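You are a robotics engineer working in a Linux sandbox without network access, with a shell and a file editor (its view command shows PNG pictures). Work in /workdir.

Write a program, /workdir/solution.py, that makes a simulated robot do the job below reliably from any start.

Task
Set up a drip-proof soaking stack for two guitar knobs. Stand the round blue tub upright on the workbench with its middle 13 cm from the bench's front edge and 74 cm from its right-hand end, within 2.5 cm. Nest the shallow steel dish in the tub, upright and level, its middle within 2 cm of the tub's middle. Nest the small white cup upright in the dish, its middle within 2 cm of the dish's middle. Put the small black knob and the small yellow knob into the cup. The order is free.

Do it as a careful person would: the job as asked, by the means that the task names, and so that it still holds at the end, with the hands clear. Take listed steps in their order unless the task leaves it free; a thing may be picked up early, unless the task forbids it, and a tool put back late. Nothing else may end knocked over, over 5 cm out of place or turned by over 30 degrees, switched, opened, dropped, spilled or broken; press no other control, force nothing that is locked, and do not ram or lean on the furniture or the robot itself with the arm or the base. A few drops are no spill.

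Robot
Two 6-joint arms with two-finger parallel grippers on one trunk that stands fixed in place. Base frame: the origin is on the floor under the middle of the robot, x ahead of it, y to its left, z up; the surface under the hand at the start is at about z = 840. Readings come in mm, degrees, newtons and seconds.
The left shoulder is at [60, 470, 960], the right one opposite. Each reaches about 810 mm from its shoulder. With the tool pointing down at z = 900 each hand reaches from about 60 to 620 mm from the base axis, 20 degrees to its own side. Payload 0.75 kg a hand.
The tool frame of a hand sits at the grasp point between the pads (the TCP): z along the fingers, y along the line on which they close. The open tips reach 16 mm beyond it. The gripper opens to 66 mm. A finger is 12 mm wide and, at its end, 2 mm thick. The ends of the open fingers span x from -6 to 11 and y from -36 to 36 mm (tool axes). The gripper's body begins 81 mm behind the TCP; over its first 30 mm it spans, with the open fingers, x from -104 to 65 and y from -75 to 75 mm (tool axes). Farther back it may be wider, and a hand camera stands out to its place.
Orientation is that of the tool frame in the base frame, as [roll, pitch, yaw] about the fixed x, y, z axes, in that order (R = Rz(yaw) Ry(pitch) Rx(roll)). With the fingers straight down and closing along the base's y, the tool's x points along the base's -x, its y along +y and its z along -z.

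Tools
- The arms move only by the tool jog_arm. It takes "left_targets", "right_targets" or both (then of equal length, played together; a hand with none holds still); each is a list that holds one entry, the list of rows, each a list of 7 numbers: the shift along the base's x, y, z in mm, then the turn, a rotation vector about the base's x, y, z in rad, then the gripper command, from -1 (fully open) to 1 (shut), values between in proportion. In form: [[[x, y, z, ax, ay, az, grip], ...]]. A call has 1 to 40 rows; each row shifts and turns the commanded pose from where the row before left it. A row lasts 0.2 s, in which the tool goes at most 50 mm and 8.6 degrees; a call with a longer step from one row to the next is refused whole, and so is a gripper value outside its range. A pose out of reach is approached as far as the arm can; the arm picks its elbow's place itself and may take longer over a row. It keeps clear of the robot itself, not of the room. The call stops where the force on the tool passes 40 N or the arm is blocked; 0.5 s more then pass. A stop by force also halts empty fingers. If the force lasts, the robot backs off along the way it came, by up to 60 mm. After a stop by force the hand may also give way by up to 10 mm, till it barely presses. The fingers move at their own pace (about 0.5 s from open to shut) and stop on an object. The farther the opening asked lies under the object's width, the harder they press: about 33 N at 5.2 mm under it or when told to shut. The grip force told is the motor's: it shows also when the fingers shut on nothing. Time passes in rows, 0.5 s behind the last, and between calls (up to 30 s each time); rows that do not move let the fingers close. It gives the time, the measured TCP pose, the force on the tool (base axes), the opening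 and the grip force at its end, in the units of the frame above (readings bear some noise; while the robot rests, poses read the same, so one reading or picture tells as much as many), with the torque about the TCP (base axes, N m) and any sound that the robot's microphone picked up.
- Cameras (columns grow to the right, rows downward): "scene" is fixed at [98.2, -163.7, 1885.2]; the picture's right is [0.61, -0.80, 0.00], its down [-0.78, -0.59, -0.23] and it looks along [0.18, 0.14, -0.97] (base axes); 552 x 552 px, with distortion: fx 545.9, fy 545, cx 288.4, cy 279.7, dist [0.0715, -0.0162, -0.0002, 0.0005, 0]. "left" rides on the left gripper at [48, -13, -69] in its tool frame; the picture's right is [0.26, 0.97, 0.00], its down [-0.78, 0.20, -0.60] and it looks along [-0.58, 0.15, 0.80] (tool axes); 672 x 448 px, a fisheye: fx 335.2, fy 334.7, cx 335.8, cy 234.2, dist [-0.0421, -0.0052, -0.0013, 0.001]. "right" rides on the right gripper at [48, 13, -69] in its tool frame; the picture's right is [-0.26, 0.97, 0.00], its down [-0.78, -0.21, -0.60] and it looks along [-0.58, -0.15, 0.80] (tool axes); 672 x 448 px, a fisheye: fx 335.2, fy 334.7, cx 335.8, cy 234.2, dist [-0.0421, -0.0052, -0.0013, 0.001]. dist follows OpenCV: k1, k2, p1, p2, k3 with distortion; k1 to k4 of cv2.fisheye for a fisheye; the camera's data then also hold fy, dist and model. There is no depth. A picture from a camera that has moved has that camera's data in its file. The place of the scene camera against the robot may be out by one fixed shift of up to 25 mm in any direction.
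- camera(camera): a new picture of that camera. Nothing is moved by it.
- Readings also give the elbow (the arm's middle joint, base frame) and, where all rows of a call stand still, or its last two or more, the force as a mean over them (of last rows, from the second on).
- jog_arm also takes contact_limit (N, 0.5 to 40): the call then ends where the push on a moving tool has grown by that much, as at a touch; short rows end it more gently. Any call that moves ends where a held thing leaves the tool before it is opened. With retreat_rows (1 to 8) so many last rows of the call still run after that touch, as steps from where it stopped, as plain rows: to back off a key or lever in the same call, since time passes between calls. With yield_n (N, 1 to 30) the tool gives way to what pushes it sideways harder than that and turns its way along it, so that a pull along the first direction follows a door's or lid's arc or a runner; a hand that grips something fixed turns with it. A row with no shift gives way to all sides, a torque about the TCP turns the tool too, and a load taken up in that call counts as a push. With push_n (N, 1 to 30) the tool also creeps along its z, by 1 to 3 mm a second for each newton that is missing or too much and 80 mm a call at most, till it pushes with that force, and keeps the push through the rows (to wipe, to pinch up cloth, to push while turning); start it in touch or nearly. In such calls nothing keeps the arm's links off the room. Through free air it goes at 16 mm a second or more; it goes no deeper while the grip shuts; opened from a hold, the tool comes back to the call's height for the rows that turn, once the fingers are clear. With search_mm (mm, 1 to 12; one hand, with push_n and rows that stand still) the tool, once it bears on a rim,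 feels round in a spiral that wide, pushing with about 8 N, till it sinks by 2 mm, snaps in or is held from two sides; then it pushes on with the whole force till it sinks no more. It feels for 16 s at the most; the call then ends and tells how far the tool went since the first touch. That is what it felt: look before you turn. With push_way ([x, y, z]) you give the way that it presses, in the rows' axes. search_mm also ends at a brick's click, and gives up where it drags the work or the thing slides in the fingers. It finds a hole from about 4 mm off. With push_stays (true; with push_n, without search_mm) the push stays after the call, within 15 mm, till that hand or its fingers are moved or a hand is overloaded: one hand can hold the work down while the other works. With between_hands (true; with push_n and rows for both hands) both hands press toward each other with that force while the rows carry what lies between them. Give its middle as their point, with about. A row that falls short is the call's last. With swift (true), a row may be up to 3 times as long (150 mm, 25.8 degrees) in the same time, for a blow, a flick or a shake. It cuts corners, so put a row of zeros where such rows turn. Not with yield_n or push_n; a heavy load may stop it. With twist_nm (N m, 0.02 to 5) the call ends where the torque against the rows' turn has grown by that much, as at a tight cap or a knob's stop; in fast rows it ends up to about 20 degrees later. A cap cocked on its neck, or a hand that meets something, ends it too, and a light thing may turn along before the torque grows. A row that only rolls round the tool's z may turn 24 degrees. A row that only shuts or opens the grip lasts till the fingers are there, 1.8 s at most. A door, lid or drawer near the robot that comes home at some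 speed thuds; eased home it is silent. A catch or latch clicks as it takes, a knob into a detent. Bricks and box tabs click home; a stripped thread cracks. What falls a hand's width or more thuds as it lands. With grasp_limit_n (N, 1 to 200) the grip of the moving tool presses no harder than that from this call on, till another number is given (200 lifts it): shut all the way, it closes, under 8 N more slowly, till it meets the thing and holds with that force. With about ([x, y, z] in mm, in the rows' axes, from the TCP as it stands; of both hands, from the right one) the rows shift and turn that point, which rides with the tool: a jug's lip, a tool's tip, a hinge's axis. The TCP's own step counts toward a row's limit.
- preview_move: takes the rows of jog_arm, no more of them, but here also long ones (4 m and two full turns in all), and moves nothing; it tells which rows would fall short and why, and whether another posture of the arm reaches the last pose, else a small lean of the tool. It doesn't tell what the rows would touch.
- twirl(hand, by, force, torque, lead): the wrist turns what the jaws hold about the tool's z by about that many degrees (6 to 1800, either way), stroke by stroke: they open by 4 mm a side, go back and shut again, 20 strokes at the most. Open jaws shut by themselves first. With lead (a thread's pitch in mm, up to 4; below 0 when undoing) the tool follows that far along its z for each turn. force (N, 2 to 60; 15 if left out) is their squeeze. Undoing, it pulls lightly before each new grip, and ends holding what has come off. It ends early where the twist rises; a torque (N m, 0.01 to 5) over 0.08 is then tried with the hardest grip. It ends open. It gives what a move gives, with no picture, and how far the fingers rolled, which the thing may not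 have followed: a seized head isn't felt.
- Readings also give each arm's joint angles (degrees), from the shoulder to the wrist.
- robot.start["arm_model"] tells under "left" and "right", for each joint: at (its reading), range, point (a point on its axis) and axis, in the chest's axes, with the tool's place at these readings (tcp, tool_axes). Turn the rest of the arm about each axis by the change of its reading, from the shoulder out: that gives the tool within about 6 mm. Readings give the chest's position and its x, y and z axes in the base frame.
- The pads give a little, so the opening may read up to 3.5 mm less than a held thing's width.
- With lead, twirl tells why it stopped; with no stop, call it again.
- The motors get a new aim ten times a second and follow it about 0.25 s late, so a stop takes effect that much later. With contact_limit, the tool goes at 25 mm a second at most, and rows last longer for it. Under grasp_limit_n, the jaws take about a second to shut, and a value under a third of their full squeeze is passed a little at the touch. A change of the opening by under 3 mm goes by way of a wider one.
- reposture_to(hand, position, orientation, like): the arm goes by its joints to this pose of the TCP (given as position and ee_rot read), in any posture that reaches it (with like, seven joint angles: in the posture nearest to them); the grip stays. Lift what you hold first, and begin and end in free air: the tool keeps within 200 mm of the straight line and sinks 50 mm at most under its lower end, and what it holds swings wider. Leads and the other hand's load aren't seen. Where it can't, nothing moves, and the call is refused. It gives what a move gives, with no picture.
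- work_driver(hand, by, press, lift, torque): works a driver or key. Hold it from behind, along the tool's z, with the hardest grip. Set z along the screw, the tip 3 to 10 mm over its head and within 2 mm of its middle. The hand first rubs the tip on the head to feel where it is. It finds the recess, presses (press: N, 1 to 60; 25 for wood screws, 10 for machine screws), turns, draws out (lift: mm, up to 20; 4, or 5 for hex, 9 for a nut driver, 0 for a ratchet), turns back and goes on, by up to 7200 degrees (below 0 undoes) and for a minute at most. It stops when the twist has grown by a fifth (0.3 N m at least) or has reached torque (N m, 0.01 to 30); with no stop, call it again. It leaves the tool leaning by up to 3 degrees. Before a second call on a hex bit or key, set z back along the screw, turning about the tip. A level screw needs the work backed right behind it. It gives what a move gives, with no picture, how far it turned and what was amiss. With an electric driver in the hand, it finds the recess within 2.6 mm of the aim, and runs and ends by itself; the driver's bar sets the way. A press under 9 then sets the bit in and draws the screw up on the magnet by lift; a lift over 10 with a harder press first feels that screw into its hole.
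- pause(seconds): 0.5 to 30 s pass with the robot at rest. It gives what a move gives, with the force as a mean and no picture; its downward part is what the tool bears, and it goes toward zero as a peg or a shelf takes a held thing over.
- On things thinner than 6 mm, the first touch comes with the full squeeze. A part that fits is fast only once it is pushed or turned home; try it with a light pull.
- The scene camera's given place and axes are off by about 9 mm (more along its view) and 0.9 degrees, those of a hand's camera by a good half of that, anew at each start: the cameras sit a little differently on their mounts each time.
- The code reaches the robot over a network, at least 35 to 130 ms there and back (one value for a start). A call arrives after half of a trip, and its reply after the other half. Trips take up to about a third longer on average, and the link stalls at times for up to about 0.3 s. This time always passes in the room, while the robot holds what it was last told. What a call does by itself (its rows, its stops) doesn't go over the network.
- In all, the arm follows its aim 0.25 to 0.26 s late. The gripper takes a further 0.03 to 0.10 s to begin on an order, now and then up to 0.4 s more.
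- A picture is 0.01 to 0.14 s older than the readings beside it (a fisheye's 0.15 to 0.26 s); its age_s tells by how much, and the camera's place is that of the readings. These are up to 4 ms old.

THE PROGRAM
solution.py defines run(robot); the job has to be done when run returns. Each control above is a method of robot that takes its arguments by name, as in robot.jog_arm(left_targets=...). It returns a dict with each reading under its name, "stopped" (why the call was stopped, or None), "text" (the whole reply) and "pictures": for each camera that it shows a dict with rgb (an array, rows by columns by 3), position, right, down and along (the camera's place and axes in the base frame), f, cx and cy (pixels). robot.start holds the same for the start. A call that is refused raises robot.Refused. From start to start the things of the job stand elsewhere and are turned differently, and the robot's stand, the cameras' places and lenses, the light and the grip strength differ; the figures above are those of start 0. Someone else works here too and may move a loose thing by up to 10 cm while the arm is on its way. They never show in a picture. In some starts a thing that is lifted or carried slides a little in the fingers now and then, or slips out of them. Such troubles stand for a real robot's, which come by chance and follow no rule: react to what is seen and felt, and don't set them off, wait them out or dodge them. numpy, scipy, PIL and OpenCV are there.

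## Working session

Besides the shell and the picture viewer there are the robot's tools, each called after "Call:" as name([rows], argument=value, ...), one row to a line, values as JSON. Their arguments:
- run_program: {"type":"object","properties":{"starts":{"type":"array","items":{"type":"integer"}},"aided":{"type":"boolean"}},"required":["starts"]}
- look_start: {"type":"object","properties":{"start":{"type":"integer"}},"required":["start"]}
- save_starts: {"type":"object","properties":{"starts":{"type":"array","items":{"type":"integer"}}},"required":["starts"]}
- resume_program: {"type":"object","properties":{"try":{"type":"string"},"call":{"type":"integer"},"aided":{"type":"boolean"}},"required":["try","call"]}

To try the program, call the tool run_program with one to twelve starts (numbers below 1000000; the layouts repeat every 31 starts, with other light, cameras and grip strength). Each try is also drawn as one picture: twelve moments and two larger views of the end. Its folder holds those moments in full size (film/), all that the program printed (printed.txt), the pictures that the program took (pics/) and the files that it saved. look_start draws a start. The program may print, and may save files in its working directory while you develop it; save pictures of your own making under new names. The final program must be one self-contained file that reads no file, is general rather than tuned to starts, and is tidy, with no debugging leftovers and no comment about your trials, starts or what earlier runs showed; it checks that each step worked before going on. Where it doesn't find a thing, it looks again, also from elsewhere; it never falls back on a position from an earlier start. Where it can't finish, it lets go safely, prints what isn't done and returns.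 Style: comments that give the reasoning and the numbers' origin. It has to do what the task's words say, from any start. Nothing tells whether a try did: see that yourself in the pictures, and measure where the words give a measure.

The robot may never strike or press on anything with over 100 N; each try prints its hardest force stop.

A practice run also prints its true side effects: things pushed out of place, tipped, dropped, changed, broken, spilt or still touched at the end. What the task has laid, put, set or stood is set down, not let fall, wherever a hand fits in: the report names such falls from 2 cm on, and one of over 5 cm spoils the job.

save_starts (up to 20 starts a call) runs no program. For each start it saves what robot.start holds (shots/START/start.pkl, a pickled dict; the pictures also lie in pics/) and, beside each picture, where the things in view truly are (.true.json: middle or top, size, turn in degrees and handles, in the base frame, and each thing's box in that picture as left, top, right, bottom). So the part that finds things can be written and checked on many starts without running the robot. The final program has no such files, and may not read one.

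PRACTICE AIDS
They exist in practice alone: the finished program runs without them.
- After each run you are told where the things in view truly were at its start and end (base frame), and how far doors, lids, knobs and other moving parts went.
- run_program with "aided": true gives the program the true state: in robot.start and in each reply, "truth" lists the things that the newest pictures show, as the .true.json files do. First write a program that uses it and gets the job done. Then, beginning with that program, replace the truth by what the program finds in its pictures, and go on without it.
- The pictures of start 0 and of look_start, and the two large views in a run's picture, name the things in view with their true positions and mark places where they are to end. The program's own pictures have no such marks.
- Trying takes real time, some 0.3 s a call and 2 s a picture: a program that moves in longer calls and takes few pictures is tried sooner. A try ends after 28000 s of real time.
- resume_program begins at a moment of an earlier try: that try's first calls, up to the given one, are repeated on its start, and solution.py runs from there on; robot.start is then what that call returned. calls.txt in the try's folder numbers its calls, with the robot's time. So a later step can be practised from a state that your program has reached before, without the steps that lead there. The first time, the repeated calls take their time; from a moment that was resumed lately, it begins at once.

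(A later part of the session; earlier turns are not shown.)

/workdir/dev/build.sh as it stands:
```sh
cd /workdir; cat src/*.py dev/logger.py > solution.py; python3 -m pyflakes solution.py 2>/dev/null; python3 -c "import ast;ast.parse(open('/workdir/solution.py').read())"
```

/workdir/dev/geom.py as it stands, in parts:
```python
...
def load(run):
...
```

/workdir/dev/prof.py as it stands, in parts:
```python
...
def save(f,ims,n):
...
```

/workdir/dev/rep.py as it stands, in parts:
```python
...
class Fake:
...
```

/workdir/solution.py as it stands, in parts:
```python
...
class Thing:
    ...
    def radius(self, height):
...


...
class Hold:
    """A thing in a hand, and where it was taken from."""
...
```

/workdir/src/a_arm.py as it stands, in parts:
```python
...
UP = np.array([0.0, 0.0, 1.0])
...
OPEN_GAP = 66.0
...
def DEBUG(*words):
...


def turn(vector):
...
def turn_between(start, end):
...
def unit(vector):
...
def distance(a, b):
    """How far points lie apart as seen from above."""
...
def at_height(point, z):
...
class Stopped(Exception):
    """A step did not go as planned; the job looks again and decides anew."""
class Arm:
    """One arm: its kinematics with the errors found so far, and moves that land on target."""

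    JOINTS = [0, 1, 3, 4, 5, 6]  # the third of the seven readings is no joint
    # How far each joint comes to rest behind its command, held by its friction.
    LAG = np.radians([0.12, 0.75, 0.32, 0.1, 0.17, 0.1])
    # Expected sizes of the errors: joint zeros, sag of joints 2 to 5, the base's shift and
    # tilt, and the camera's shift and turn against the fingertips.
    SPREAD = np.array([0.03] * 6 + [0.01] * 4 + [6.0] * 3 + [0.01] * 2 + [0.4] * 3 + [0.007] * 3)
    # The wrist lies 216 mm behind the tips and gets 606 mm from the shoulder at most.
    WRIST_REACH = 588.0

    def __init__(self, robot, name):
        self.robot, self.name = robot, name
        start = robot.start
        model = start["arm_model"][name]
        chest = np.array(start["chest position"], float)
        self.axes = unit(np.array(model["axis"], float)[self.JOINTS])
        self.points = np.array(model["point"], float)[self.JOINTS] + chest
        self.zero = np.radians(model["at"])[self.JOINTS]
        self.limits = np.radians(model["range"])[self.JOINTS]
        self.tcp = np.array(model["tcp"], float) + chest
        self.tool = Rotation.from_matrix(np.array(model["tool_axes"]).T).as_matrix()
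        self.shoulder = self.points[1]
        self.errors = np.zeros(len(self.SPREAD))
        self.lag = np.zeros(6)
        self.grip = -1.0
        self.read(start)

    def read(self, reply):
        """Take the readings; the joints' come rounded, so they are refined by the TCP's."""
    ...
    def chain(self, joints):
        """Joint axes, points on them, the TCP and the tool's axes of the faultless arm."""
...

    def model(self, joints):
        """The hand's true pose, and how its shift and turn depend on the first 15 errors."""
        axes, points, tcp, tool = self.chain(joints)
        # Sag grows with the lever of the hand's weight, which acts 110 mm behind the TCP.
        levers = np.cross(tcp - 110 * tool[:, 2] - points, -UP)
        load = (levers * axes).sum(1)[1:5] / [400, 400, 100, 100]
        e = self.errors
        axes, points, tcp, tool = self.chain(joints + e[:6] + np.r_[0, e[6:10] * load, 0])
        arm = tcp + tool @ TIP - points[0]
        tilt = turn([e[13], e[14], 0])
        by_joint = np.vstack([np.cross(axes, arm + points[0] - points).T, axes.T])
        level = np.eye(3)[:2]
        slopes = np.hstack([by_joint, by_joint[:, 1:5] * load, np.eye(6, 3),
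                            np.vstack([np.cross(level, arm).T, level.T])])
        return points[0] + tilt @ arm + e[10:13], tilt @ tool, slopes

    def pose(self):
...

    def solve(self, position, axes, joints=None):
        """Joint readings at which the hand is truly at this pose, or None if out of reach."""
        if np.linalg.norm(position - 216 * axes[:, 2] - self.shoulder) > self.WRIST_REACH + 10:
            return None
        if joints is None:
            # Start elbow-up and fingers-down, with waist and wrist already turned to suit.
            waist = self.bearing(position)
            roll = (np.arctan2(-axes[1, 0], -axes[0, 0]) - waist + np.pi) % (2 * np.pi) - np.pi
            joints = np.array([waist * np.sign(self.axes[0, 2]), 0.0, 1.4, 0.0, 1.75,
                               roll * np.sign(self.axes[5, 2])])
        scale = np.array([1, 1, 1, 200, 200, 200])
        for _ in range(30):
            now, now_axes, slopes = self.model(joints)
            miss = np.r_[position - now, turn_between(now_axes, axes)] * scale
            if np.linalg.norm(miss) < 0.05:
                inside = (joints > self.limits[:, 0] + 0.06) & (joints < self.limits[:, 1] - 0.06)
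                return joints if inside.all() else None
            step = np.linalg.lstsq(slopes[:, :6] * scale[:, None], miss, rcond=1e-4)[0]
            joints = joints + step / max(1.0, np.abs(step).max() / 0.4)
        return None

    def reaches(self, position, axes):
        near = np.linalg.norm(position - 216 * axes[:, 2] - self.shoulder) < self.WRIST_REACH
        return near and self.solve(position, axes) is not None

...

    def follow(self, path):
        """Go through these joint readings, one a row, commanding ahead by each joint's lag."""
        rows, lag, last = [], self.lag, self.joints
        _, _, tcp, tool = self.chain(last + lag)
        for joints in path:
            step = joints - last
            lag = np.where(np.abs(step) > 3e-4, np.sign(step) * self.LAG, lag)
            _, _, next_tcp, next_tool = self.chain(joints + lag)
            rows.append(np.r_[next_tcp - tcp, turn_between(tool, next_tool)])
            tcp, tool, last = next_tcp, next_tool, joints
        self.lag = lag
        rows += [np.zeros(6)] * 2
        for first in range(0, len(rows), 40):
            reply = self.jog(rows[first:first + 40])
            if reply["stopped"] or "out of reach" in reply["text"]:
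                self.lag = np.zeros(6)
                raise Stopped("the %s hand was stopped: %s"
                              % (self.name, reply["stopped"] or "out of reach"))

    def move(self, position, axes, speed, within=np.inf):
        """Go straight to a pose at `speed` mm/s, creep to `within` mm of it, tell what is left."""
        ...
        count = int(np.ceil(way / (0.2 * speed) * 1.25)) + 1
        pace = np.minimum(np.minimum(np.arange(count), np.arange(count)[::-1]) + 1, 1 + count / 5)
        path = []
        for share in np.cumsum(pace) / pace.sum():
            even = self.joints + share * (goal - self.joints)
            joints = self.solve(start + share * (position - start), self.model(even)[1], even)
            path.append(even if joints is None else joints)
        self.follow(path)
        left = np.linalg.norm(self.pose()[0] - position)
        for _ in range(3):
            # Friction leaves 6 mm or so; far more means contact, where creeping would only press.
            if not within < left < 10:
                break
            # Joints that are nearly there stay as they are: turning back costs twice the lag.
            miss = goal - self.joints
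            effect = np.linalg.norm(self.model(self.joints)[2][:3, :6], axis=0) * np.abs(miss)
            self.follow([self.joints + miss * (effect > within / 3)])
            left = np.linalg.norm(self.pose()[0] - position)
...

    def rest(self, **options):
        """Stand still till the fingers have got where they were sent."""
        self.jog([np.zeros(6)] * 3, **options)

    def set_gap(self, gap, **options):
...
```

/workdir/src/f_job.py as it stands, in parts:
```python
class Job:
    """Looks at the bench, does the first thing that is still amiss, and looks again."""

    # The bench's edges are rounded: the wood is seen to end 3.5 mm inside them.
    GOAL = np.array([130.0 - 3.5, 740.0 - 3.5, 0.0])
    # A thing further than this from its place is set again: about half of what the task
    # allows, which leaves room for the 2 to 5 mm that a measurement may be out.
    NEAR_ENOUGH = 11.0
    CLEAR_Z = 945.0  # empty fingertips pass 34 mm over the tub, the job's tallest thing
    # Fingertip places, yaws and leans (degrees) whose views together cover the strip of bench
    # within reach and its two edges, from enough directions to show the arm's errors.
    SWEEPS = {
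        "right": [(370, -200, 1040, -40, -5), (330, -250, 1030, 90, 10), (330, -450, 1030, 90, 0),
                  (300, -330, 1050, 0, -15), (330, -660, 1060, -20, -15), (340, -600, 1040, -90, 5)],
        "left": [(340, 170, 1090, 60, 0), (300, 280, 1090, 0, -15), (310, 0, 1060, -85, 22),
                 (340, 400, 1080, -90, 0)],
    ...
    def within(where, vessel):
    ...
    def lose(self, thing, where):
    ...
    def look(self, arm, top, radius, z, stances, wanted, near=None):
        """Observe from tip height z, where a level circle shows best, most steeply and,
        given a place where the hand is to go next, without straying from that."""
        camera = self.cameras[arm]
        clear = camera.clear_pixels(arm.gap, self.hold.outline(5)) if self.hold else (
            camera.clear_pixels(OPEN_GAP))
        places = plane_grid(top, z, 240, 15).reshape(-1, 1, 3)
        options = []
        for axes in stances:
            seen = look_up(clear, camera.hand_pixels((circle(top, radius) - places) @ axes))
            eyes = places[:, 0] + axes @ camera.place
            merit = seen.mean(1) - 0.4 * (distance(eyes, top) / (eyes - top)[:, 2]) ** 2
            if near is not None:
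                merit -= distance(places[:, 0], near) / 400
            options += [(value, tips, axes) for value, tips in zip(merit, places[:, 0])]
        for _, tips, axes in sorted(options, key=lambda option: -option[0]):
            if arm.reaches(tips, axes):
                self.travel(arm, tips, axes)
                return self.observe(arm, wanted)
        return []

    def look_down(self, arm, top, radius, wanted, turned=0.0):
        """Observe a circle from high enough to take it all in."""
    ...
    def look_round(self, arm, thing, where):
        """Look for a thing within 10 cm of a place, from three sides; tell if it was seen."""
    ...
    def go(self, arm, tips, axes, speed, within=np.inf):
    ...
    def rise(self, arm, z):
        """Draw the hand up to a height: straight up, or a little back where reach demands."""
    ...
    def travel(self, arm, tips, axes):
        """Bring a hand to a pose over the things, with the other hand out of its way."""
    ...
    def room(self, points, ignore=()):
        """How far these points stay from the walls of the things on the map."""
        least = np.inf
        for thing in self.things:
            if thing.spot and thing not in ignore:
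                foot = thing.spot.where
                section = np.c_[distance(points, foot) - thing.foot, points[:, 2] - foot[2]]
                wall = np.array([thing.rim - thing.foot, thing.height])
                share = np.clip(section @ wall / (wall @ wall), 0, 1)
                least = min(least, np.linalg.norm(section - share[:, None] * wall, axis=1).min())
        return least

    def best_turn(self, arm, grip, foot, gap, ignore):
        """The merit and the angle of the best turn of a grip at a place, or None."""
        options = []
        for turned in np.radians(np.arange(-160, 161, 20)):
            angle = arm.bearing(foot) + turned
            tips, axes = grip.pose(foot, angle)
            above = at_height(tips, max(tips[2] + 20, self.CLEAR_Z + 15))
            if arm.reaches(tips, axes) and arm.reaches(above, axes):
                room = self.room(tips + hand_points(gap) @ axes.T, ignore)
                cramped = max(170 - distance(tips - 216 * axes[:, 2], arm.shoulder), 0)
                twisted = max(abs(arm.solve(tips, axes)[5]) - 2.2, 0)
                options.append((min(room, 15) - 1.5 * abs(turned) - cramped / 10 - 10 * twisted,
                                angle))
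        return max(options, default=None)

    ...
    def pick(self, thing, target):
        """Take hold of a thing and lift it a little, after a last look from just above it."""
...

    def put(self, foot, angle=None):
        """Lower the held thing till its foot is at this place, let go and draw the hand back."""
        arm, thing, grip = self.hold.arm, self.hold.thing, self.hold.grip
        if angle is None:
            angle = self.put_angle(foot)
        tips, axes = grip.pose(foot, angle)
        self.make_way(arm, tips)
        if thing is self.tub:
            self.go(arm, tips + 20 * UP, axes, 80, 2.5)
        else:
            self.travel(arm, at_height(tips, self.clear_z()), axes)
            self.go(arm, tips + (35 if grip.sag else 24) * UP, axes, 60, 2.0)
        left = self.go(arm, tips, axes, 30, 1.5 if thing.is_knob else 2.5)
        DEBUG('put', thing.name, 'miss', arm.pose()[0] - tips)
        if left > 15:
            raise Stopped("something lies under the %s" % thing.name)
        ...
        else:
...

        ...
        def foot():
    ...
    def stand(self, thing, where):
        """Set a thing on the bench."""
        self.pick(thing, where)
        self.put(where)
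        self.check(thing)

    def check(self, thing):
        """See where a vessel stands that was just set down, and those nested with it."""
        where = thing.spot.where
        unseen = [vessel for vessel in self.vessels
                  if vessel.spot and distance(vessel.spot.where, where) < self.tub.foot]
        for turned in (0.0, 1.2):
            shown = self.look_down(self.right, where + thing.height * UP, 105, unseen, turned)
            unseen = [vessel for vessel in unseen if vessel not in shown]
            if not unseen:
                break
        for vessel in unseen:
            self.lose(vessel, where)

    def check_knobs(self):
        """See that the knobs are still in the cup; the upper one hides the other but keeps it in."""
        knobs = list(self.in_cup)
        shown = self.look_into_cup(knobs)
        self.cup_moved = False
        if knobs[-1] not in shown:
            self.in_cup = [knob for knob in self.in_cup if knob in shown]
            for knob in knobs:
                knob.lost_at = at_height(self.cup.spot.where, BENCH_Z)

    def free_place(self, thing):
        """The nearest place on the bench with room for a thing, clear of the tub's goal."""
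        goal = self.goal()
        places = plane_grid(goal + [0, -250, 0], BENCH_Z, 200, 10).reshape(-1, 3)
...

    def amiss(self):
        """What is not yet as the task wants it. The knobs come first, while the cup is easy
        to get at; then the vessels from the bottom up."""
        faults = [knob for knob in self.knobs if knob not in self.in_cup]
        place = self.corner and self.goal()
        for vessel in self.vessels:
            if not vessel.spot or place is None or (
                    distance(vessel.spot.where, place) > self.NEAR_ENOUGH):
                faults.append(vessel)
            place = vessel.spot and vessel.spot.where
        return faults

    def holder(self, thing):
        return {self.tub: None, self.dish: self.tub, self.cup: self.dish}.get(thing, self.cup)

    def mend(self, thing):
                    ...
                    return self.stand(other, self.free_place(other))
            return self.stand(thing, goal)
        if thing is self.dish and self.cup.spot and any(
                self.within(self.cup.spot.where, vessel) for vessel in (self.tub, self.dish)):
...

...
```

View /workdir/dev/m1.png

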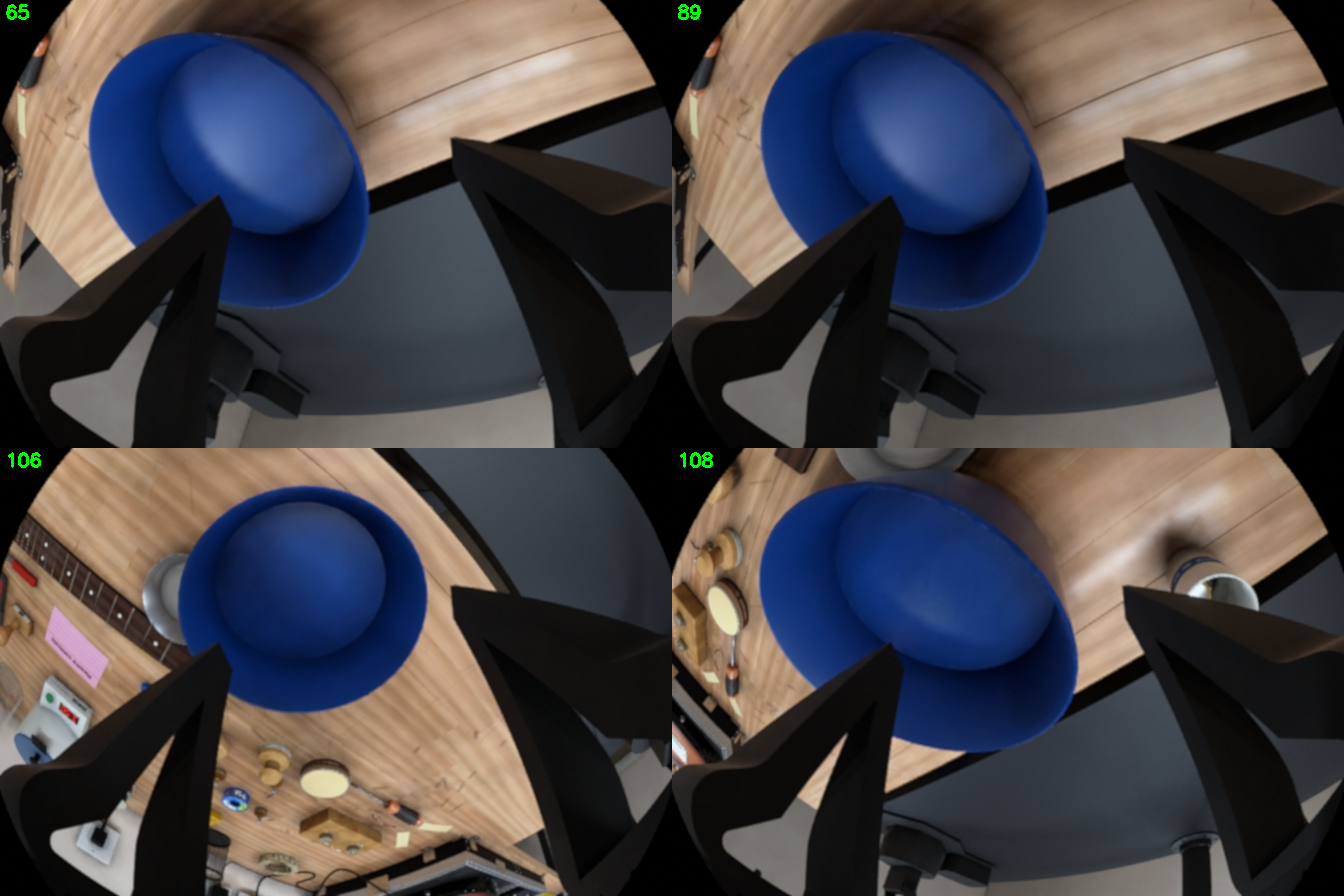

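```bash
cd /workdir/dev && python - <<'E'
import pickle,glob,re,numpy as np
for run in sorted(glob.glob('../runs/009_*')+glob.glob('../runs/011_*')):
    log=pickle.load(open(run+'/log.pkl','rb'))
    d=open(run+'/debug.txt').read(); out=[]
    for i,k,name,m in re.findall(r'(\d+) (pick|put) (\w+)(?: knob)? miss \[(.*)\]',d):
        m=np.array(m.split(),float); h=[x for x in log[int(i)][1] if x.endswith('targets')][0][0]
        if np.linalg.norm(m)>2.5 or name=='tub': out.append('%s %s %s%s'%(h,k,name[0],np.round(m).astype(int).tolist() if np.linalg.norm(m)>2.5 else ''))
    F=max(max(np.linalg.norm(r[h+'_force']) for h in('left','right')) for n,k,r in log if 'left_force' in r)
    q=[round(float(a)*float(b),2) for a,b in re.findall(r'see tub \[.*?\] \[([\d.]+), ([\d.]+)',d)]
    print(run[8:],'F%d'%F,', '.join(out),'| q',sorted(q)[:4])
E
```

```text
009_start0 F27 l pick t, l put t, r put d[0, 2, 14] | q [0.95, 0.97, 0.98, 0.98]
009_start10 F21  | q [0.88, 0.89, 0.89, 0.89]
009_start11 F32 l pick t, l put t, l pick t, l put t | q [0.85, 0.85, 0.91, 0.93]
009_start2 F30 l pick t, l put t | q [0.86, 0.86, 0.86, 0.86]
009_start5 F29 l pick t, l put t, l pick t, l put t | q [0.88, 0.97, 0.98, 0.98]
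009_start8 F34 l pick t, l put t, r put d[1, 2, 11] | q [0.97, 0.97, 0.97, 0.98]
011_start10 F30 l pick t, l put t | q [0.88, 0.91, 0.96, 0.97]
011_start12 F29 l pick t, l put t, l pick t, l put t | q [0.58, 0.87, 0.92, 0.98]
011_start13 F32 l pick t, l put t | q [0.73, 0.78, 0.89, 0.95]
011_start14 F32 l pick t, l put t, l pick t, l put t | q [0.96, 0.96, 0.98, 0.98]
011_start15 F29 l pick t, l put t, l pick t, l put t, r put d[1, 0, 3] | q [0.8, 0.88, 0.93, 0.97]
011_start16 F32 r pick t[-1, -1, 12], r pick t[0, -2, 12], r pick t, r put t | q [0.44, 0.49, 0.49, 0.51]
011_start3 F30 l pick t, l put t | q [0.92, 0.95, 0.97, 0.98]
011_start6 F31 l pick t, l put t, l pick t, l put t | q [0.67, 0.87, 0.9, 0.9]
011_start7 F30 l pick t, l put t, l pick t, l put t | q [0.82, 0.85, 0.9, 0.92]
011_start9 F36 r pick t, r put t, r pick t, r put t | q [0.6, 0.84, 0.85, 0.85]
```

```bash
cd /workdir/dev && export OMP_NUM_THREADS=1 OPENBLAS_NUM_THREADS=1 && cat > lagfit.py <<'E'
from rep import *
rows=[]
for run in sorted(glob.glob('../runs/009_*')+glob.glob('../runs/011_*')):
    rb=Fake(run); arms={h:Arm(rb,h) for h in('left','right')}
    cmd={h:list(a.chain(a.joints)[2:]) for h,a in arms.items()}
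    for i,(n,k,r) in enumerate(rb.log[:170]):
        if n!='jog_arm': continue
        if r['stopped']: break
        h=[x for x in k if x.endswith('targets')][0][:-8]; a=arms[h]
        def ik(p,R,q):
            for _ in range(6):
                ax,pt,t,T=a.chain(q); J=np.vstack([np.cross(ax,t-pt).T,200*ax.T])
                q=q+np.linalg.lstsq(J,np.r_[p-t,200*turn_between(T,R)],rcond=1e-4)[0]
            return q
        before=a.joints.copy(); P=[]
        for row in k[h+'_targets'][0]:
            cmd[h][0]=cmd[h][0]+row[:3]; cmd[h][1]=turn(row[3:6])@cmd[h][1]; P.append((cmd[h][0].copy(),cmd[h][1].copy()))
        a.read(r)
        if len(P)<6: continue
        q=ik(*P[-1],a.joints); q0=ik(*P[-5],a.joints)
        ax,pt,t,T=a.chain(a.joints)
        load=(np.cross(t-110*T[:,2]-pt,-UP)*ax).sum(1)
        rows.append(np.r_[int(run.split('start')[1])+100*int(run[8:11]),h=='left',np.degrees(q-a.joints),np.degrees(q-q0),np.degrees(a.joints-before),load,np.linalg.norm(t-200*T[:,2]-a.shoulder),np.degrees(a.joints)])
np.save('lag.npy',rows)
E
python lagfit.py && python - <<'E'
import numpy as np
np.set_printoptions(precision=2,suppress=True,linewidth=200)
D=np.load('/workdir/dev/lag.npy'); off,last,tot,load=D[:,2:8],D[:,8:14],D[:,14:20],D[:,20:26]; W=D[:,26]
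print(len(D))
for j in range(6):
  for arm in (0,1):
    m=(np.abs(last[:,j])>0.15)&(np.sign(last[:,j])==np.sign(tot[:,j]))&(np.abs(tot[:,j])>2)&(D[:,1]==arm)
    s=np.sign(last[m,j]); L=load[m,j]/400; lw=np.abs(load[m,1])/400
    runs=np.unique(D[m,0]); A=np.c_[s,s*lw,lw,(D[m,0][:,None]==runs)]
    c=np.linalg.lstsq(A,off[m,j],rcond=None)[0]; res=off[m,j]-A@c
    A0=np.c_[s,(D[m,0][:,None]==runs)]; c0=np.linalg.lstsq(A0,off[m,j],rcond=None)[0]
    print(j,arm,m.sum(),'const',c0[0].round(2),'rms',(off[m,j]-A0@c0).std().round(2),'| a,b,droop',c[:3],'rms',res.std().round(2),'lw range',np.percentile(lw,[5,50,95]))
E
```

```text
1317
0 0 443 const -0.01 rms 0.28 | a,b,droop [-0.25  0.29 -0.27] rms 0.27 lw range [0.61 0.87 1.33]
0 1 161 const -0.14 rms 0.45 | a,b,droop [-1.15  1.18 -0.35] rms 0.42 lw range [0.59 0.84 1.23]
1 0 802 const 0.89 rms 0.58 | a,b,droop [ 0.47  0.61 -2.16] rms 0.41 lw range [0.55 0.86 1.29]
1 1 179 const 0.74 rms 0.71 | a,b,droop [ 0.77  0.19 -2.38] rms 0.47 lw range [0.49 1.03 1.23]
2 0 843 const 0.46 rms 0.62 | a,b,droop [ 0.35  0.1  -0.23] rms 0.61 lw range [0.58 0.88 1.35]
2 1 179 const 0.44 rms 0.62 | a,b,droop [ 0.66 -0.35 -0.67] rms 0.61 lw range [0.49 1.03 1.23]
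3 0 148 const 0.45 rms 0.45 | a,b,droop [0.42 0.02 0.44] rms 0.44 lw range [0.64 0.91 1.36]
3 1 53 const 0.54 rms 0.49 | a,b,droop [-3.44  5.59 -6.54] rms 0.38 lw range [0.5  0.73 0.84]
4 0 959 const 0.25 rms 0.74 | a,b,droop [0.03 0.22 0.52] rms 0.73 lw range [0.58 0.88 1.35]
4 1 249 const 0.24 rms 0.73 | a,b,droop [0.21 0.06 1.35] rms 0.66 lw range [0.5  0.97 1.23]
5 0 428 const -0.03 rms 0.36 | a,b,droop [-0.36  0.38 -0.17] rms 0.35 lw range [0.59 0.86 1.32]
5 1 158 const -0.16 rms 0.57 | a,b,droop [-0.89  0.78  0.5 ] rms 0.54 lw range [0.6  0.84 1.23]
```

```bash
cd /workdir/dev && export OMP_NUM_THREADS=1 OPENBLAS_NUM_THREADS=1 && cat > lagfit.py <<'E'
from rep import *
rows=[]
for run in sorted(sum([glob.glob('../runs/%s_*'%a) for a in sys.argv[1:]],[])):
    rb=Fake(run); arms={h:Arm(rb,h) for h in('left','right')}
    cmd={h:list(a.chain(a.joints)[2:]) for h,a in arms.items()}; Q={h:a.joints.copy() for h,a in arms.items()}
    for i,(n,k,r) in enumerate(rb.log[:170]):
        if n!='jog_arm': continue
        if r['stopped']: break
        h=[x for x in k if x.endswith('targets')][0][:-8]; a=arms[h]
        def ik(p,R,q):
            for _ in range(3):
                ax,pt,t,T=a.chain(q); J=np.vstack([np.cross(ax,t-pt).T,200*ax.T])
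                q=q+np.linalg.lstsq(J,np.r_[p-t,200*turn_between(T,R)],rcond=1e-4)[0]
            return q
        before=a.joints.copy(); P=[Q[h]]
        for row in k[h+'_targets'][0]:
            cmd[h][0]=cmd[h][0]+row[:3]; cmd[h][1]=turn(row[3:6])@cmd[h][1]; P.append(ik(*cmd[h],P[-1]) if np.any(row[:6]) else P[-1])
        Q[h]=P[-1]; a.read(r)
        rows.append(dict(run=run,i=i,h=h,cmd=np.degrees(P),q0=np.degrees(before),q=np.degrees(a.joints),load=(lambda ax,pt,t,T:(np.cross(t-110*T[:,2]-pt,-UP)*ax).sum(1))(*a.chain(a.joints)),F=r.get(h+'_mean force',r[h+'_force']),gap=a.gap))
pickle.dump(rows,open('lag.pkl','wb'))
E
python lagfit.py 009 011 && python - <<'E'
import numpy as np,pickle,cv2
R=pickle.load(open('/workdir/dev/lag.pkl','rb'))
from PIL import Image,ImageDraw
im=Image.new('RGB',(1500,900),'white'); d=ImageDraw.Draw(im)
for c,run in enumerate(['011_start16','011_start13','009_start0']):
  for rj,j in enumerate((1,2,4)):
    ox,oy=c*500,rj*300+150
    d.line([ox,oy,ox+490,oy],fill='grey'); d.text((ox+5,oy-145),'%s j%d'%(run,j),fill='black')
    for g in(-2,-1,1,2): d.line([ox,oy-g*45,ox+490,oy-g*45],fill='#eee')
    for r in R:
        if r['run'].endswith(run) and r['h']=='right':
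            dq=np.diff(r['cmd'][:,j]); dq=dq[np.abs(dq)>0.02]
            if not len(dq): continue
            x=ox+abs(r['load'][1])*0.8; y=oy-45*(r['cmd'][-1,j]-r['q'][j])
            big=abs(r['q'][j]-r['q0'][j])>1
            d.ellipse([x-2-big,y-2-big,x+2+big,y+2+big],fill='red' if dq[-1]>0 else 'blue')
im.save('/workdir/dev/m1.png')
E
```

```text
(no output)
```

View /workdir/dev/m1.png

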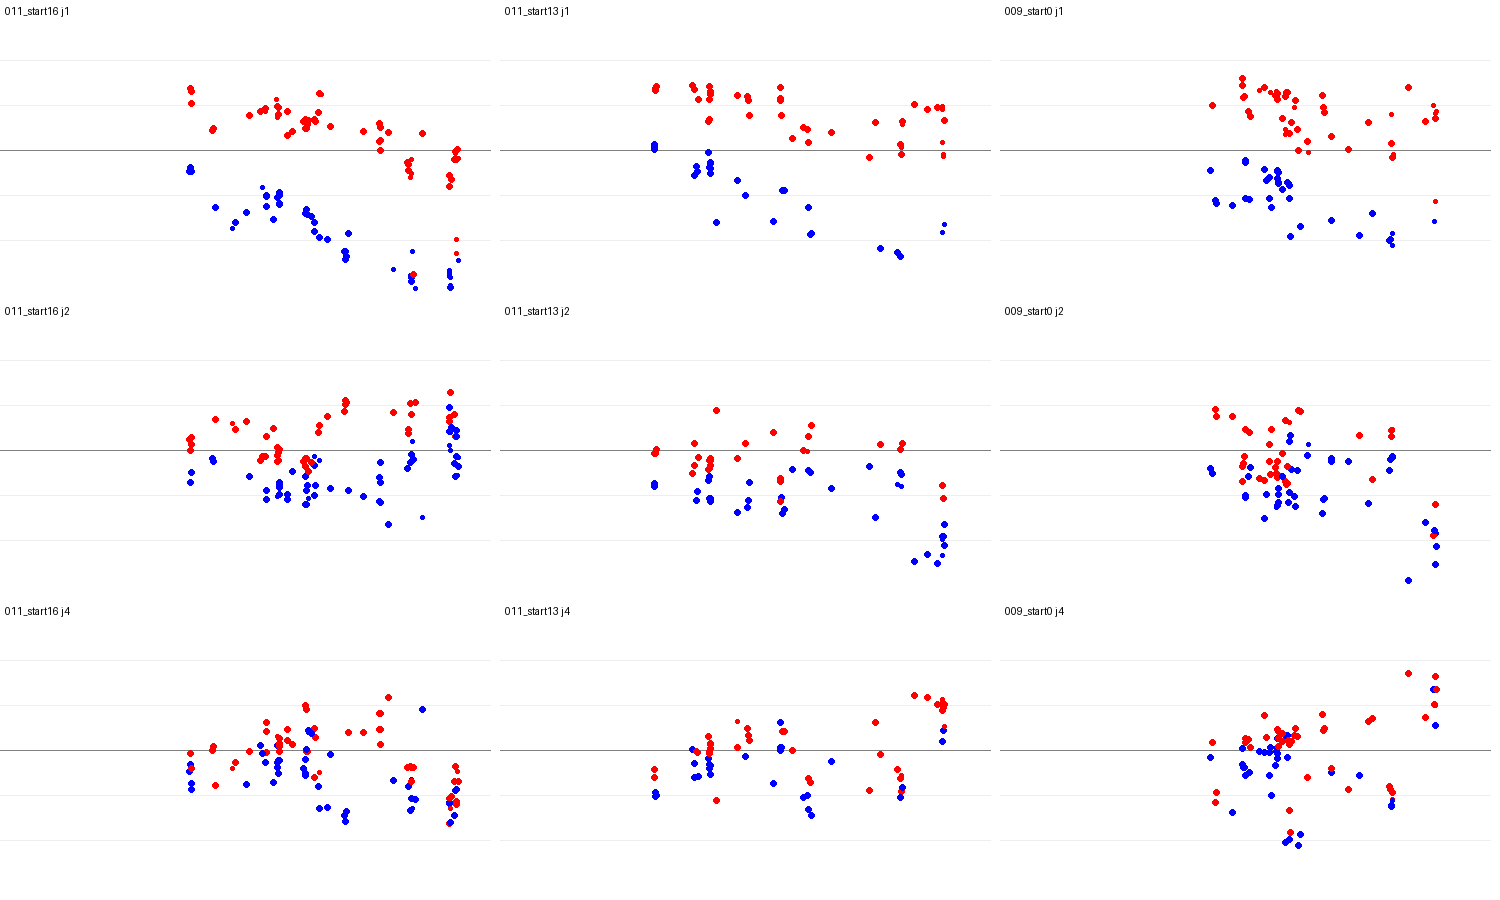

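```bash
cd /workdir/dev && export OMP_NUM_THREADS=1 OPENBLAS_NUM_THREADS=1 && cat > lagfit2.py <<'E'
from rep import *
np.set_printoptions(precision=2,suppress=True,linewidth=200)
R=pickle.load(open('lag.pkl','rb')); rb=Fake('../runs/011_start16'); arms={h:Arm(rb,h) for h in('left','right')}
keys=sorted({(r['run'],r['h']) for r in R}); A=[];b=[];J_=[];K=[]
for r in R:
    if r['gap']<10 and r['h']=='left': continue
    a=arms[r['h']]; ax,pt,t,T=a.chain(np.radians(r['q'])); J=np.vstack([np.cross(ax,t-pt).T,200*ax.T]); Ji=np.degrees(np.linalg.inv(J))
    for j in range(6):
        c=r['cmd'][:,j]; back=c[-1]-c[::-1]; k=np.flatnonzero(np.abs(back)>2.5)
        if not len(k): continue
        s=np.sign(back[k[0]])
        if (back[:k[0]]*s).min()<-0.05: continue
        row=np.zeros(18+6*len(keys)); L=r['load'][j]/(400 if j<3 else 100)*(0<j<5)
        row[3*j:3*j+3]=s,s*abs(L),L
        o=18+6*keys.index((r['run'],r['h'])); row[o:o+6]=Ji[j]
        A.append(row); b.append(c[-1]-r['q'][j]); J_.append(j); K.append(keys.index((r['run'],r['h'])))
A=np.array(A);b=np.array(b);J_=np.array(J_);K=np.array(K); w=np.ones(len(b))
for _ in range(6):
    x=np.linalg.lstsq(np.vstack([A*w[:,None],0.003*np.eye(A.shape[1])]),np.r_[b*w,np.zeros(A.shape[1])],rcond=None)[0]; res=b-A@x; w=1/np.sqrt(1+(res/0.2)**2)
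for j in range(6): m=J_==j; print(j,m.sum(),'a,b,droop',x[3*j:3*j+3],'rms',res[m].std().round(2),'mad',np.median(np.abs(res[m])).round(2),'L',np.percentile(A[m,3*j+2],[5,50,95]))
for k,key in enumerate(keys):
    m=(K==k)&(J_==1)
    if m.sum()>20: print(key,'extra lag',(res[m]*A[m,3]).mean().round(2),'offset',x[18+6*k:24+6*k])
E
python lagfit2.py
```

```text
0 620 a,b,droop [0.05 0.   0.  ] rms 0.34 mad 0.24 L [0. 0. 0.]
1 1112 a,b,droop [ 0.41  0.6  -0.89] rms 0.43 mad 0.24 L [0.52 0.87 1.29]
2 1074 a,b,droop [-0.01  0.63 -0.63] rms 0.57 mad 0.22 L [0.64 0.73 0.79]
3 259 a,b,droop [0.3  0.71 3.95] rms 0.54 mad 0.32 L [-0.15 -0.04  0.04]
4 1269 a,b,droop [ 0.17  0.47 -1.15] rms 0.7 mad 0.23 L [-0.2   0.02  0.25]
5 618 a,b,droop [ 0.05 -0.    0.  ] rms 0.39 mad 0.22 L [ 0. -0.  0.]
('../runs/009_start0', 'right') extra lag -0.02 offset [ 0.46  0.85 -4.27 -1.36  2.2  -0.3 ]
('../runs/009_start10', 'right') extra lag -0.01 offset [ 0.39  1.73 -3.69 -1.    1.78  0.17]
('../runs/009_start11', 'right') extra lag -0.08 offset [ 1.2   0.3  -3.42 -1.95  1.38 -0.49]
('../runs/009_start2', 'right') extra lag 0.04 offset [ 0.24  1.1  -5.14 -2.05  1.32  0.5 ]
('../runs/009_start5', 'right') extra lag 0.06 offset [ 0.57  0.15 -3.66 -2.17  1.78 -0.68]
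('../runs/009_start8', 'right') extra lag -0.05 offset [ 0.37 -1.01 -6.17 -2.93  0.64 -1.16]
('../runs/011_start10', 'right') extra lag -0.01 offset [ 0.85  1.07 -3.9  -1.68  1.63 -0.36]
('../runs/011_start12', 'right') extra lag -0.1 offset [-0.44 -0.4  -3.49 -1.59  1.12 -0.79]
('../runs/011_start13', 'right') extra lag 0.02 offset [ 0.76  1.05 -3.08 -1.82  0.61 -0.62]
('../runs/011_start14', 'right') extra lag -0.03 offset [ 0.42 -0.55 -3.76 -1.34  2.07 -0.2 ]
('../runs/011_start15', 'right') extra lag -0.06 offset [-1.69  1.61 -4.74 -2.32  0.76  0.02]
('../runs/011_start16', 'right') extra lag 0.11 offset [-0.75  0.04 -1.82 -0.34 -0.04 -1.44]
('../runs/011_start3', 'right') extra lag -0.02 offset [-0.64  0.89 -4.11 -2.14  1.41 -0.72]
('../runs/011_start6', 'right') extra lag -0.0 offset [-1.29  0.56 -6.09 -2.14  0.1  -1.22]
('../runs/011_start7', 'right') extra lag 0.03 offset [ 0.19 -0.38 -3.38 -1.33  1.83 -0.54]
('../runs/011_start9', 'right') extra lag 0.01 offset [ 0.57 -0.36 -3.81 -1.46  0.88 -0.86]
```

```bash
cd /workdir/dev && export OMP_NUM_THREADS=1 OPENBLAS_NUM_THREADS=1 && cat > lagfit3.py <<'E'
import numpy as np,pickle
np.set_printoptions(precision=2,suppress=True,linewidth=200)
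R=pickle.load(open('lag.pkl','rb'))
for j in range(6):
  rows=[]; prev={}
  for r in R:
    key=(r['run'],r['h']); c=r['cmd'][:,j]; back=c[-1]-c[::-1]; k=np.flatnonzero(np.abs(back)>(2.5 if j in(1,2) else 1.0))
    if not np.any(np.diff(r['cmd'],axis=0)): continue
    cur=None
    if len(k):
        s=np.sign(back[k[0]])
        if (back[:k[0]]*s).min()>-0.05: cur=(s,r['load'][j]/(400 if j<3 else 100)*(0<j<5),c[-1]-r['q'][j],r['q'])
    p=prev.get(key)
    if p and cur: rows.append([cur[0]-p[0],cur[0]*abs(cur[1])-p[0]*abs(p[1]),cur[1]-p[1],cur[2]-p[2],np.abs(cur[3]-p[3]).max()])
    prev[key]=cur
  D=np.array(rows)
  for name,m in (('short',D[:,4]<15),('long',D[:,4]>=15)):
    if m.sum()<10: continue
    x=np.linalg.lstsq(np.vstack([D[m,:3],0.1*np.eye(3)]),np.r_[D[m,3],0,0,0],rcond=None)[0]; x0=np.linalg.lstsq(D[m,:1],D[m,3],rcond=None)[0]
    print(j,name,m.sum(),'a,b,droop',x,'rms',(D[m,3]-D[m,:3]@x).std().round(2),'const',x0,'rms',(D[m,3]-D[m,:1]@x0).std().round(2))
E
python lagfit3.py
```

```text
0 short 98 a,b,droop [0.13 0.   0.  ] rms 0.18 const [0.13] rms 0.18
0 long 406 a,b,droop [-0.09  0.    0.  ] rms 0.48 const [-0.09] rms 0.48
1 short 372 a,b,droop [ 0.45  0.56 -1.32] rms 0.24 const [0.89] rms 0.29
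1 long 482 a,b,droop [ 0.21  0.94 -1.94] rms 0.55 const [0.82] rms 0.69
2 short 330 a,b,droop [0.31 0.14 2.17] rms 0.32 const [0.39] rms 0.33
2 long 482 a,b,droop [-0.56  1.54  1.48] rms 0.77 const [0.58] rms 0.77
3 short 43 a,b,droop [ 0.16 -0.24  1.98] rms 0.2 const [0.13] rms 0.21
3 long 255 a,b,droop [ 0.53 -0.8   8.95] rms 0.74 const [0.13] rms 0.92
4 short 573 a,b,droop [0.21 0.04 3.12] rms 0.27 const [0.2] rms 0.27
4 long 586 a,b,droop [ 0.09  0.95 -0.66] rms 0.91 const [0.26] rms 0.92
5 short 113 a,b,droop [0.19 0.   0.  ] rms 0.28 const [0.19] rms 0.28
5 long 422 a,b,droop [-0.06  0.    0.  ] rms 0.56 const [-0.06] rms 0.56
```

```bash
cd /workdir/dev && export OMP_NUM_THREADS=1 OPENBLAS_NUM_THREADS=1 && python - <<'E'
from rep import *
import re
D=[]
for run in sorted(glob.glob('../runs/009_*')+glob.glob('../runs/011_*')):
    rb=Fake(run); arms={h:Arm(rb,h) for h in('left','right')}; d=open(run+'/debug.txt').read()
    ev={int(i):k+' '+n for i,k,n in re.findall(r'(\d+) (pick|put) (\w+)',d)}; out=[]
    for i,(n,k,r) in enumerate(rb.log[:170]):
        if n!='jog_arm': continue
        h=[x for x in k if x.endswith('targets')][0][:-8]; a=arms[h]; a.read(r)
        _,_,t,T=a.chain(a.joints); W=np.linalg.norm(t-200*T[:,2]-a.shoulder)
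        D.append((W,np.linalg.norm(r[h+'_force'])))
        if i in ev and W>520: out.append('%s %s %d'%(h[0],ev[i],W))
    print(run[8:],rb.log[-1][2]['truth'] and [t['top'] for t in rb.log[-1][2]['truth'] if 'front' in t['name']],out)
D=np.array(D)
for lo in range(200,610,20):
    m=(D[:,0]>=lo)&(D[:,0]<lo+20)
    if m.any(): print(lo,m.sum(),np.percentile(D[m,1],[50,90,100]))
E
```

```text
009_start0 [[375.0, -20.0, 840.0]] ['r put cup 546']
009_start10 [[325.0, -20.0, 840.0]] []
009_start11 [[325.0, -20.0, 840.0]] ['r put cup 521']
009_start2 [[375.0, 30.0, 840.0]] []
009_start5 [[375.0, -20.0, 840.0]] ['r put cup 542']
009_start8 [[375.0, 30.0, 840.0]] ['r put dish 536', 'r put cup 558']
011_start10 [[325.0, -20.0, 840.0]] []
011_start12 [[325.0, -20.0, 840.0]] []
011_start13 [[325.0, 30.0, 840.0]] ['r put cup 555']
011_start14 [[375.0, -20.0, 840.0]] ['r put cup 533']
011_start15 [[325.0, 30.0, 840.0]] ['r put cup 542']
011_start16 [[325.0, -20.0, 840.0]] ['r pick tub 561', 'r pick tub 561', 'r pick tub 565', 'r put cup 522', 'r pick cup 531']
011_start3 [[325.0, -20.0, 840.0]] []
011_start6 [[375.0, 30.0, 840.0]] ['r put cup 538']
011_start7 [[325.0, -70.0, 840.0]] []
011_start9 [[325.0, -70.0, 840.0]] ['r pick tub 550']
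200 17 [ 8.6 11.7 13.3]
220 42 [ 8.2 12.  13.1]
240 43 [ 8.1 12.9 13.5]
260 39 [ 9.6 12.  14. ]
280 44 [ 7.6 10.5 11.6]
300 80 [ 8.7 13.5 14.5]
320 100 [ 8.1 13.  15.4]
340 112 [ 7.4 13.2 16.1]
360 139 [ 7.8 13.5 16.5]
380 178 [ 9.4 14.6 17.1]
400 147 [ 9.8 16.  19. ]
420 193 [12.4 16.3 18.9]
440 186 [10.1 16.8 19.4]
460 86 [ 9.9 18.4 21.9]
480 117 [16.1 18.9 23. ]
500 72 [14.2 20.5 21.9]
520 79 [19.7 23.3 26.4]
540 90 [20.6 24.9 29.6]
560 64 [24.7 29.9 31.9]
580 43 [29.2 33.  36.9]
```

```bash
cd /workdir && python - <<'E'
def sub(f,a,b,n=1):
    s=open(f).read(); assert s.count(a)>=1,(f,a); open(f,'w').write(s.replace(a,b) if n==0 else s.replace(a,b,n))
def between(f,a,b,new):
    s=open(f).read(); i=s.index(a); j=s.index(b,i); open(f,'w').write(s[:i]+new+s[j:])
F='src/f_job.py'; A='src/a_arm.py'
sub(A,'''    # How far each joint comes to rest behind its command, held by its friction.
    LAG = np.radians([0.12, 0.75, 0.32, 0.1, 0.17, 0.1])
''','''    # How far each joint comes to rest behind its command, held by its friction; for each
    # 400 mm of the hand's lever the shoulder lags further, and it droops.
    LAG = np.radians([0.12, 0.42, 0.36, 0.1, 0.19, 0.12])
    LEVER_LAG, LEVER_DROOP = np.radians([0.55, 1.5])
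''')
sub(A,'''    # The wrist lies 216 mm behind the tips and gets 606 mm from the shoulder at most.
    WRIST_REACH = 588.0
''','''    # The wrist gets 606 mm from the shoulder at most. Near that stretch the joints' friction
    # reads as a force of over 30 N, which is close to stopping a move.
    WRIST_REACH = 580.0
''')
sub(A,'self.lag = np.zeros(6)\n        self.grip','self.senses = np.zeros(6)  # the way each joint turned last\n        self.grip')
sub(A,'''    def model(self, joints):
        """The hand's true pose, and how its shift and turn depend on the first 15 errors."""
        axes, points, tcp, tool = self.chain(joints)
        # Sag grows with the lever of the hand's weight, which acts 110 mm behind the TCP.
        levers = np.cross(tcp - 110 * tool[:, 2] - points, -UP)
        load = (levers * axes).sum(1)[1:5] / [400, 400, 100, 100]
        e = self.errors
''','''    def loads(self, joints):
        """The levers about joints 2 to 5 of the hand's weight, 110 mm behind the TCP, scaled."""
        axes, points, tcp, tool = self.chain(joints)
        levers = np.cross(tcp - 110 * tool[:, 2] - points, -UP)
        return (levers * axes).sum(1)[1:5] / [400, 400, 100, 100]

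    def model(self, joints):
        """The hand's true pose, and how its shift and turn depend on the first 15 errors."""
        load, e = self.loads(joints), self.errors
''')
sub(A,'''    def solve(self, position, axes, joints=None):''','''    def stretch(self, position, axes):
        """How far from the shoulder the wrist would be, which lies 216 mm behind the tips."""
        return np.linalg.norm(position - 216 * axes[:, 2] - self.shoulder, axis=-1)

    def solve(self, position, axes, joints=None):''')
sub(A,'if np.linalg.norm(position - 216 * axes[:, 2] - self.shoulder) > self.WRIST_REACH + 10:','if self.stretch(position, axes) > self.WRIST_REACH + 15:')
sub(A,'''        near = np.linalg.norm(position - 216 * axes[:, 2] - self.shoulder) < self.WRIST_REACH
''','''        near = self.stretch(position, axes) < self.WRIST_REACH
''')
between(A,'    def follow(self, path):','        rows += [np.zeros(6)] * 2','''    def command(self, joints):
        """The TCP's pose to ask for, so that the joints come to rest at these readings."""
        lever = self.loads(joints)[0]
        ahead = self.senses * self.LAG
        ahead[1] += self.senses[1] * self.LEVER_LAG * abs(lever) - self.LEVER_DROOP * lever
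        return self.chain(joints + ahead)[2:]

    def follow(self, path):
        """Go through these joint readings, one a row."""
        rows, last = [], self.joints
        tcp, tool = self.command(last)
        for joints in path:
            self.senses = np.where(np.abs(joints - last) > 3e-4, np.sign(joints - last), self.senses)
            next_tcp, next_tool = self.command(joints)
            rows.append(np.r_[next_tcp - tcp, turn_between(tool, next_tool)])
            tcp, tool, last = next_tcp, next_tool, joints
''')
sub(A,'                self.lag = np.zeros(6)\n','                self.senses = np.zeros(6)\n')
between(A,'        left = np.linalg.norm(self.pose()[0] - position)\n        for _ in range(3):','    def rest(self','''        left, before = np.linalg.norm(self.pose()[0] - position), np.inf
        for _ in range(3):
            # Friction leaves up to 15 mm. More, or a wide miss that creeping does not
            # lessen, means contact, where going on would only press.
            if not within < left < 15 or left > max(5, 0.7 * before):
                break
            # Joints that are nearly there stay as they are: turning back costs twice the lag.
            miss = goal - self.joints
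            effect = np.linalg.norm(self.model(self.joints)[2][:3, :6], axis=0) * np.abs(miss)
            self.follow([self.joints + miss * (effect > within / 3)])
            left, before = np.linalg.norm(self.pose()[0] - position), left
        DEBUG('      move', self.name, round(way), within, self.pose()[0] - position, 'first', round(first, 1), 'W', round(float(self.stretch(position, axes))))
        return left

''')
sub(A,"        left, before = np.linalg.norm(self.pose()[0] - position), np.inf\n","        left, before = np.linalg.norm(self.pose()[0] - position), np.inf\n        first = left  # DEBUG\n")

sub(F,'''            if near is not None:
                merit -=''','''            merit -= np.maximum(arm.stretch(places[:, 0], axes) - 530, 0) / 300
            if near is not None:
                merit -=''')
sub(F,'''                twisted = max(abs(arm.solve(tips, axes)[5]) - 2.2, 0)
                options.append((min(room, 15) - 1.5 * abs(turned) - cramped / 10 - 10 * twisted,
                                angle))''','''                stretched = max(arm.stretch(above, axes) - 520, 0)
                twisted = max(abs(arm.solve(tips, axes)[5]) - 2.2, 0)
                strain = 1.5 * abs(turned) + (cramped + stretched) / 10 + 10 * twisted
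                options.append((min(room, 15) - strain, angle))''')
between(F,'''        foot = thing.spot.where
        tips, axes = grip.pose(foot, angle)
        if grip.open_gap''','    def put(self','''        self.grasp(thing, thing.spot.where, arm, grip, angle)

    def grasp(self, thing, foot, arm, grip, angle):
        """From above a thing: go down along the fingers, close them and lift it a little."""
        tips, axes = grip.pose(foot, angle)
        if grip.open_gap < OPEN_GAP:
            arm.set_gap(grip.open_gap)
        over = foot[2] + thing.height + 12 - tips[2]
        self.go(arm, tips + axes[:, 2] * over / axes[2, 2], axes, 80, 2.5)
        left = self.go(arm, tips, axes, 40, 1.5)
        DEBUG('pick', thing.name, 'miss', arm.pose()[0] - tips)
        self.lose(thing, foot)
        if left > 6:
            raise Stopped("the fingers met something on the way to the %s" % thing.name)
        arm.set_gap(0, grasp_limit_n=grip.force)
        self.hold = Hold(arm, thing, grip, foot, angle)
        self.cup_moved |= thing is self.cup
        DEBUG('gap', arm.gap)
        if self.tub.spot and not self.within(foot, self.tub):
            # The tub's wall overhangs what stands close beside it.
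            away = at_height(foot - self.tub.spot.where, 0)
            tips += unit(away) * max(self.tub.rim + thing.rim + 4 - np.linalg.norm(away), 0)
        self.go(arm, tips + 20 * UP, axes, 40)

''')
sub(F,'''            self.go(arm, tips + 20 * UP, axes, 80, 2.5)
''','''            self.rise(arm, tips[2] + 35)
            self.go(arm, tips + 35 * UP, axes, 80, 2.5)
''')
sub(F,'''        self.put(where)
        self.check(thing)
''','''        self.put(where)
        self.check(thing)

    def stand_tub(self):
        """Set the tub in its place; take it back if the dish or the cup has got under it."""
        tub, origin, goal = self.tub, self.tub.spot.where, self.goal()
        outside = [vessel for vessel in (self.dish, self.cup)
                   if vessel.spot and not self.within(vessel.spot.where, tub)]
        self.pick(tub, goal)
        self.put(goal)
        arm, grip, angle = tub.last_hold
        shown = self.check(tub)
        if distance(origin, goal) < 30:
            return
        for other in outside:
            where = other.spot.where if other.spot else other.lost_at
            if other not in shown and not self.look_round(self.right, other, where):
                self.lose(other, where)
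            where = other.spot.where if other.spot else other.lost_at
            least = tub.radius(other.height) + other.rim - 3 if other.spot else tub.rim + 100
            if distance(where, tub.spot.where if tub.spot else goal) < least:
                # A tilted tub is hard to measure, but its wall is still where it was let go.
                tips, axes = grip.pose(goal, angle)
                self.travel(arm, at_height(tips, self.CLEAR_Z), axes)
                self.grasp(tub, goal, arm, grip, angle)
                self.put(origin)
                self.lose(other, where)
                raise Stopped("the %s was in the tub's way" % other.name)
''')
between(F,'    def check(self, thing):','    def check_knobs','''    def check(self, thing):
        """See where a vessel stands that was just set down, and those nested with it;
        tell what else was seen."""
        where, shown = thing.spot.where, []
        unseen = [vessel for vessel in self.vessels
                  if vessel.spot and distance(vessel.spot.where, where) < self.tub.foot]
        for turned in (0.0, 1.2):
            shown += self.look_down(self.right, where + thing.height * UP, 105, unseen, turned)
            unseen = [vessel for vessel in unseen if vessel not in shown]
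            if not unseen:
                break
        for vessel in unseen:
            self.lose(vessel, where)
        return shown

''')
sub(F,'            return self.stand(thing, goal)\n','            return self.stand_tub()\n')
between(F,'    def amiss(self):','    def holder(','''    def amiss(self):
        """What is not yet as the task wants it, in the order in which it is put right.
        The knobs go into the cup while that is still easy to get at."""
        faults = [knob for knob in self.knobs if knob not in self.in_cup]
        place = self.corner and self.goal()
        for vessel, inner in zip(self.vessels, (self.dish, self.cup, None)):
            filled = inner and inner.spot and self.within(inner.spot.where, vessel)
            if not vessel.spot or place is None or (
                    distance(vessel.spot.where, place) > self.NEAR_ENOUGH + 3 * bool(filled)):
                faults.append(vessel)
            place = vessel.spot and vessel.spot.where
        return sorted(faults, key=lambda thing: thing is not self.tub)

''')
sub(F,'''    # A thing further than this from its place is set again: about half of what the task
    # allows, which leaves room for the 2 to 5 mm that a measurement may be out.
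''','''    # A vessel further than this from its place is set again, or 3 mm more once it is filled.
    # The task allows 20 or 25 mm, of which a measurement may use up 2 to 7.
''')
E
sh dev/build.sh; cp solution.py /tmp/sol.py; cat >> solution.py <<'E'

# dev scenario: first put a vessel into the goal area, then do the job
_survey = Job.survey
def _forced(self):
    _survey(self)
    k = int(self.robot.start['right_position'][0] * 10) % 2
    thing = (self.cup, self.dish)[k]
    DEBUG('FORCED', thing.name)
    self.stand(thing, self.goal() + [20, -95, 0])
Job.survey = _forced
E
```

```text
(no output)
```

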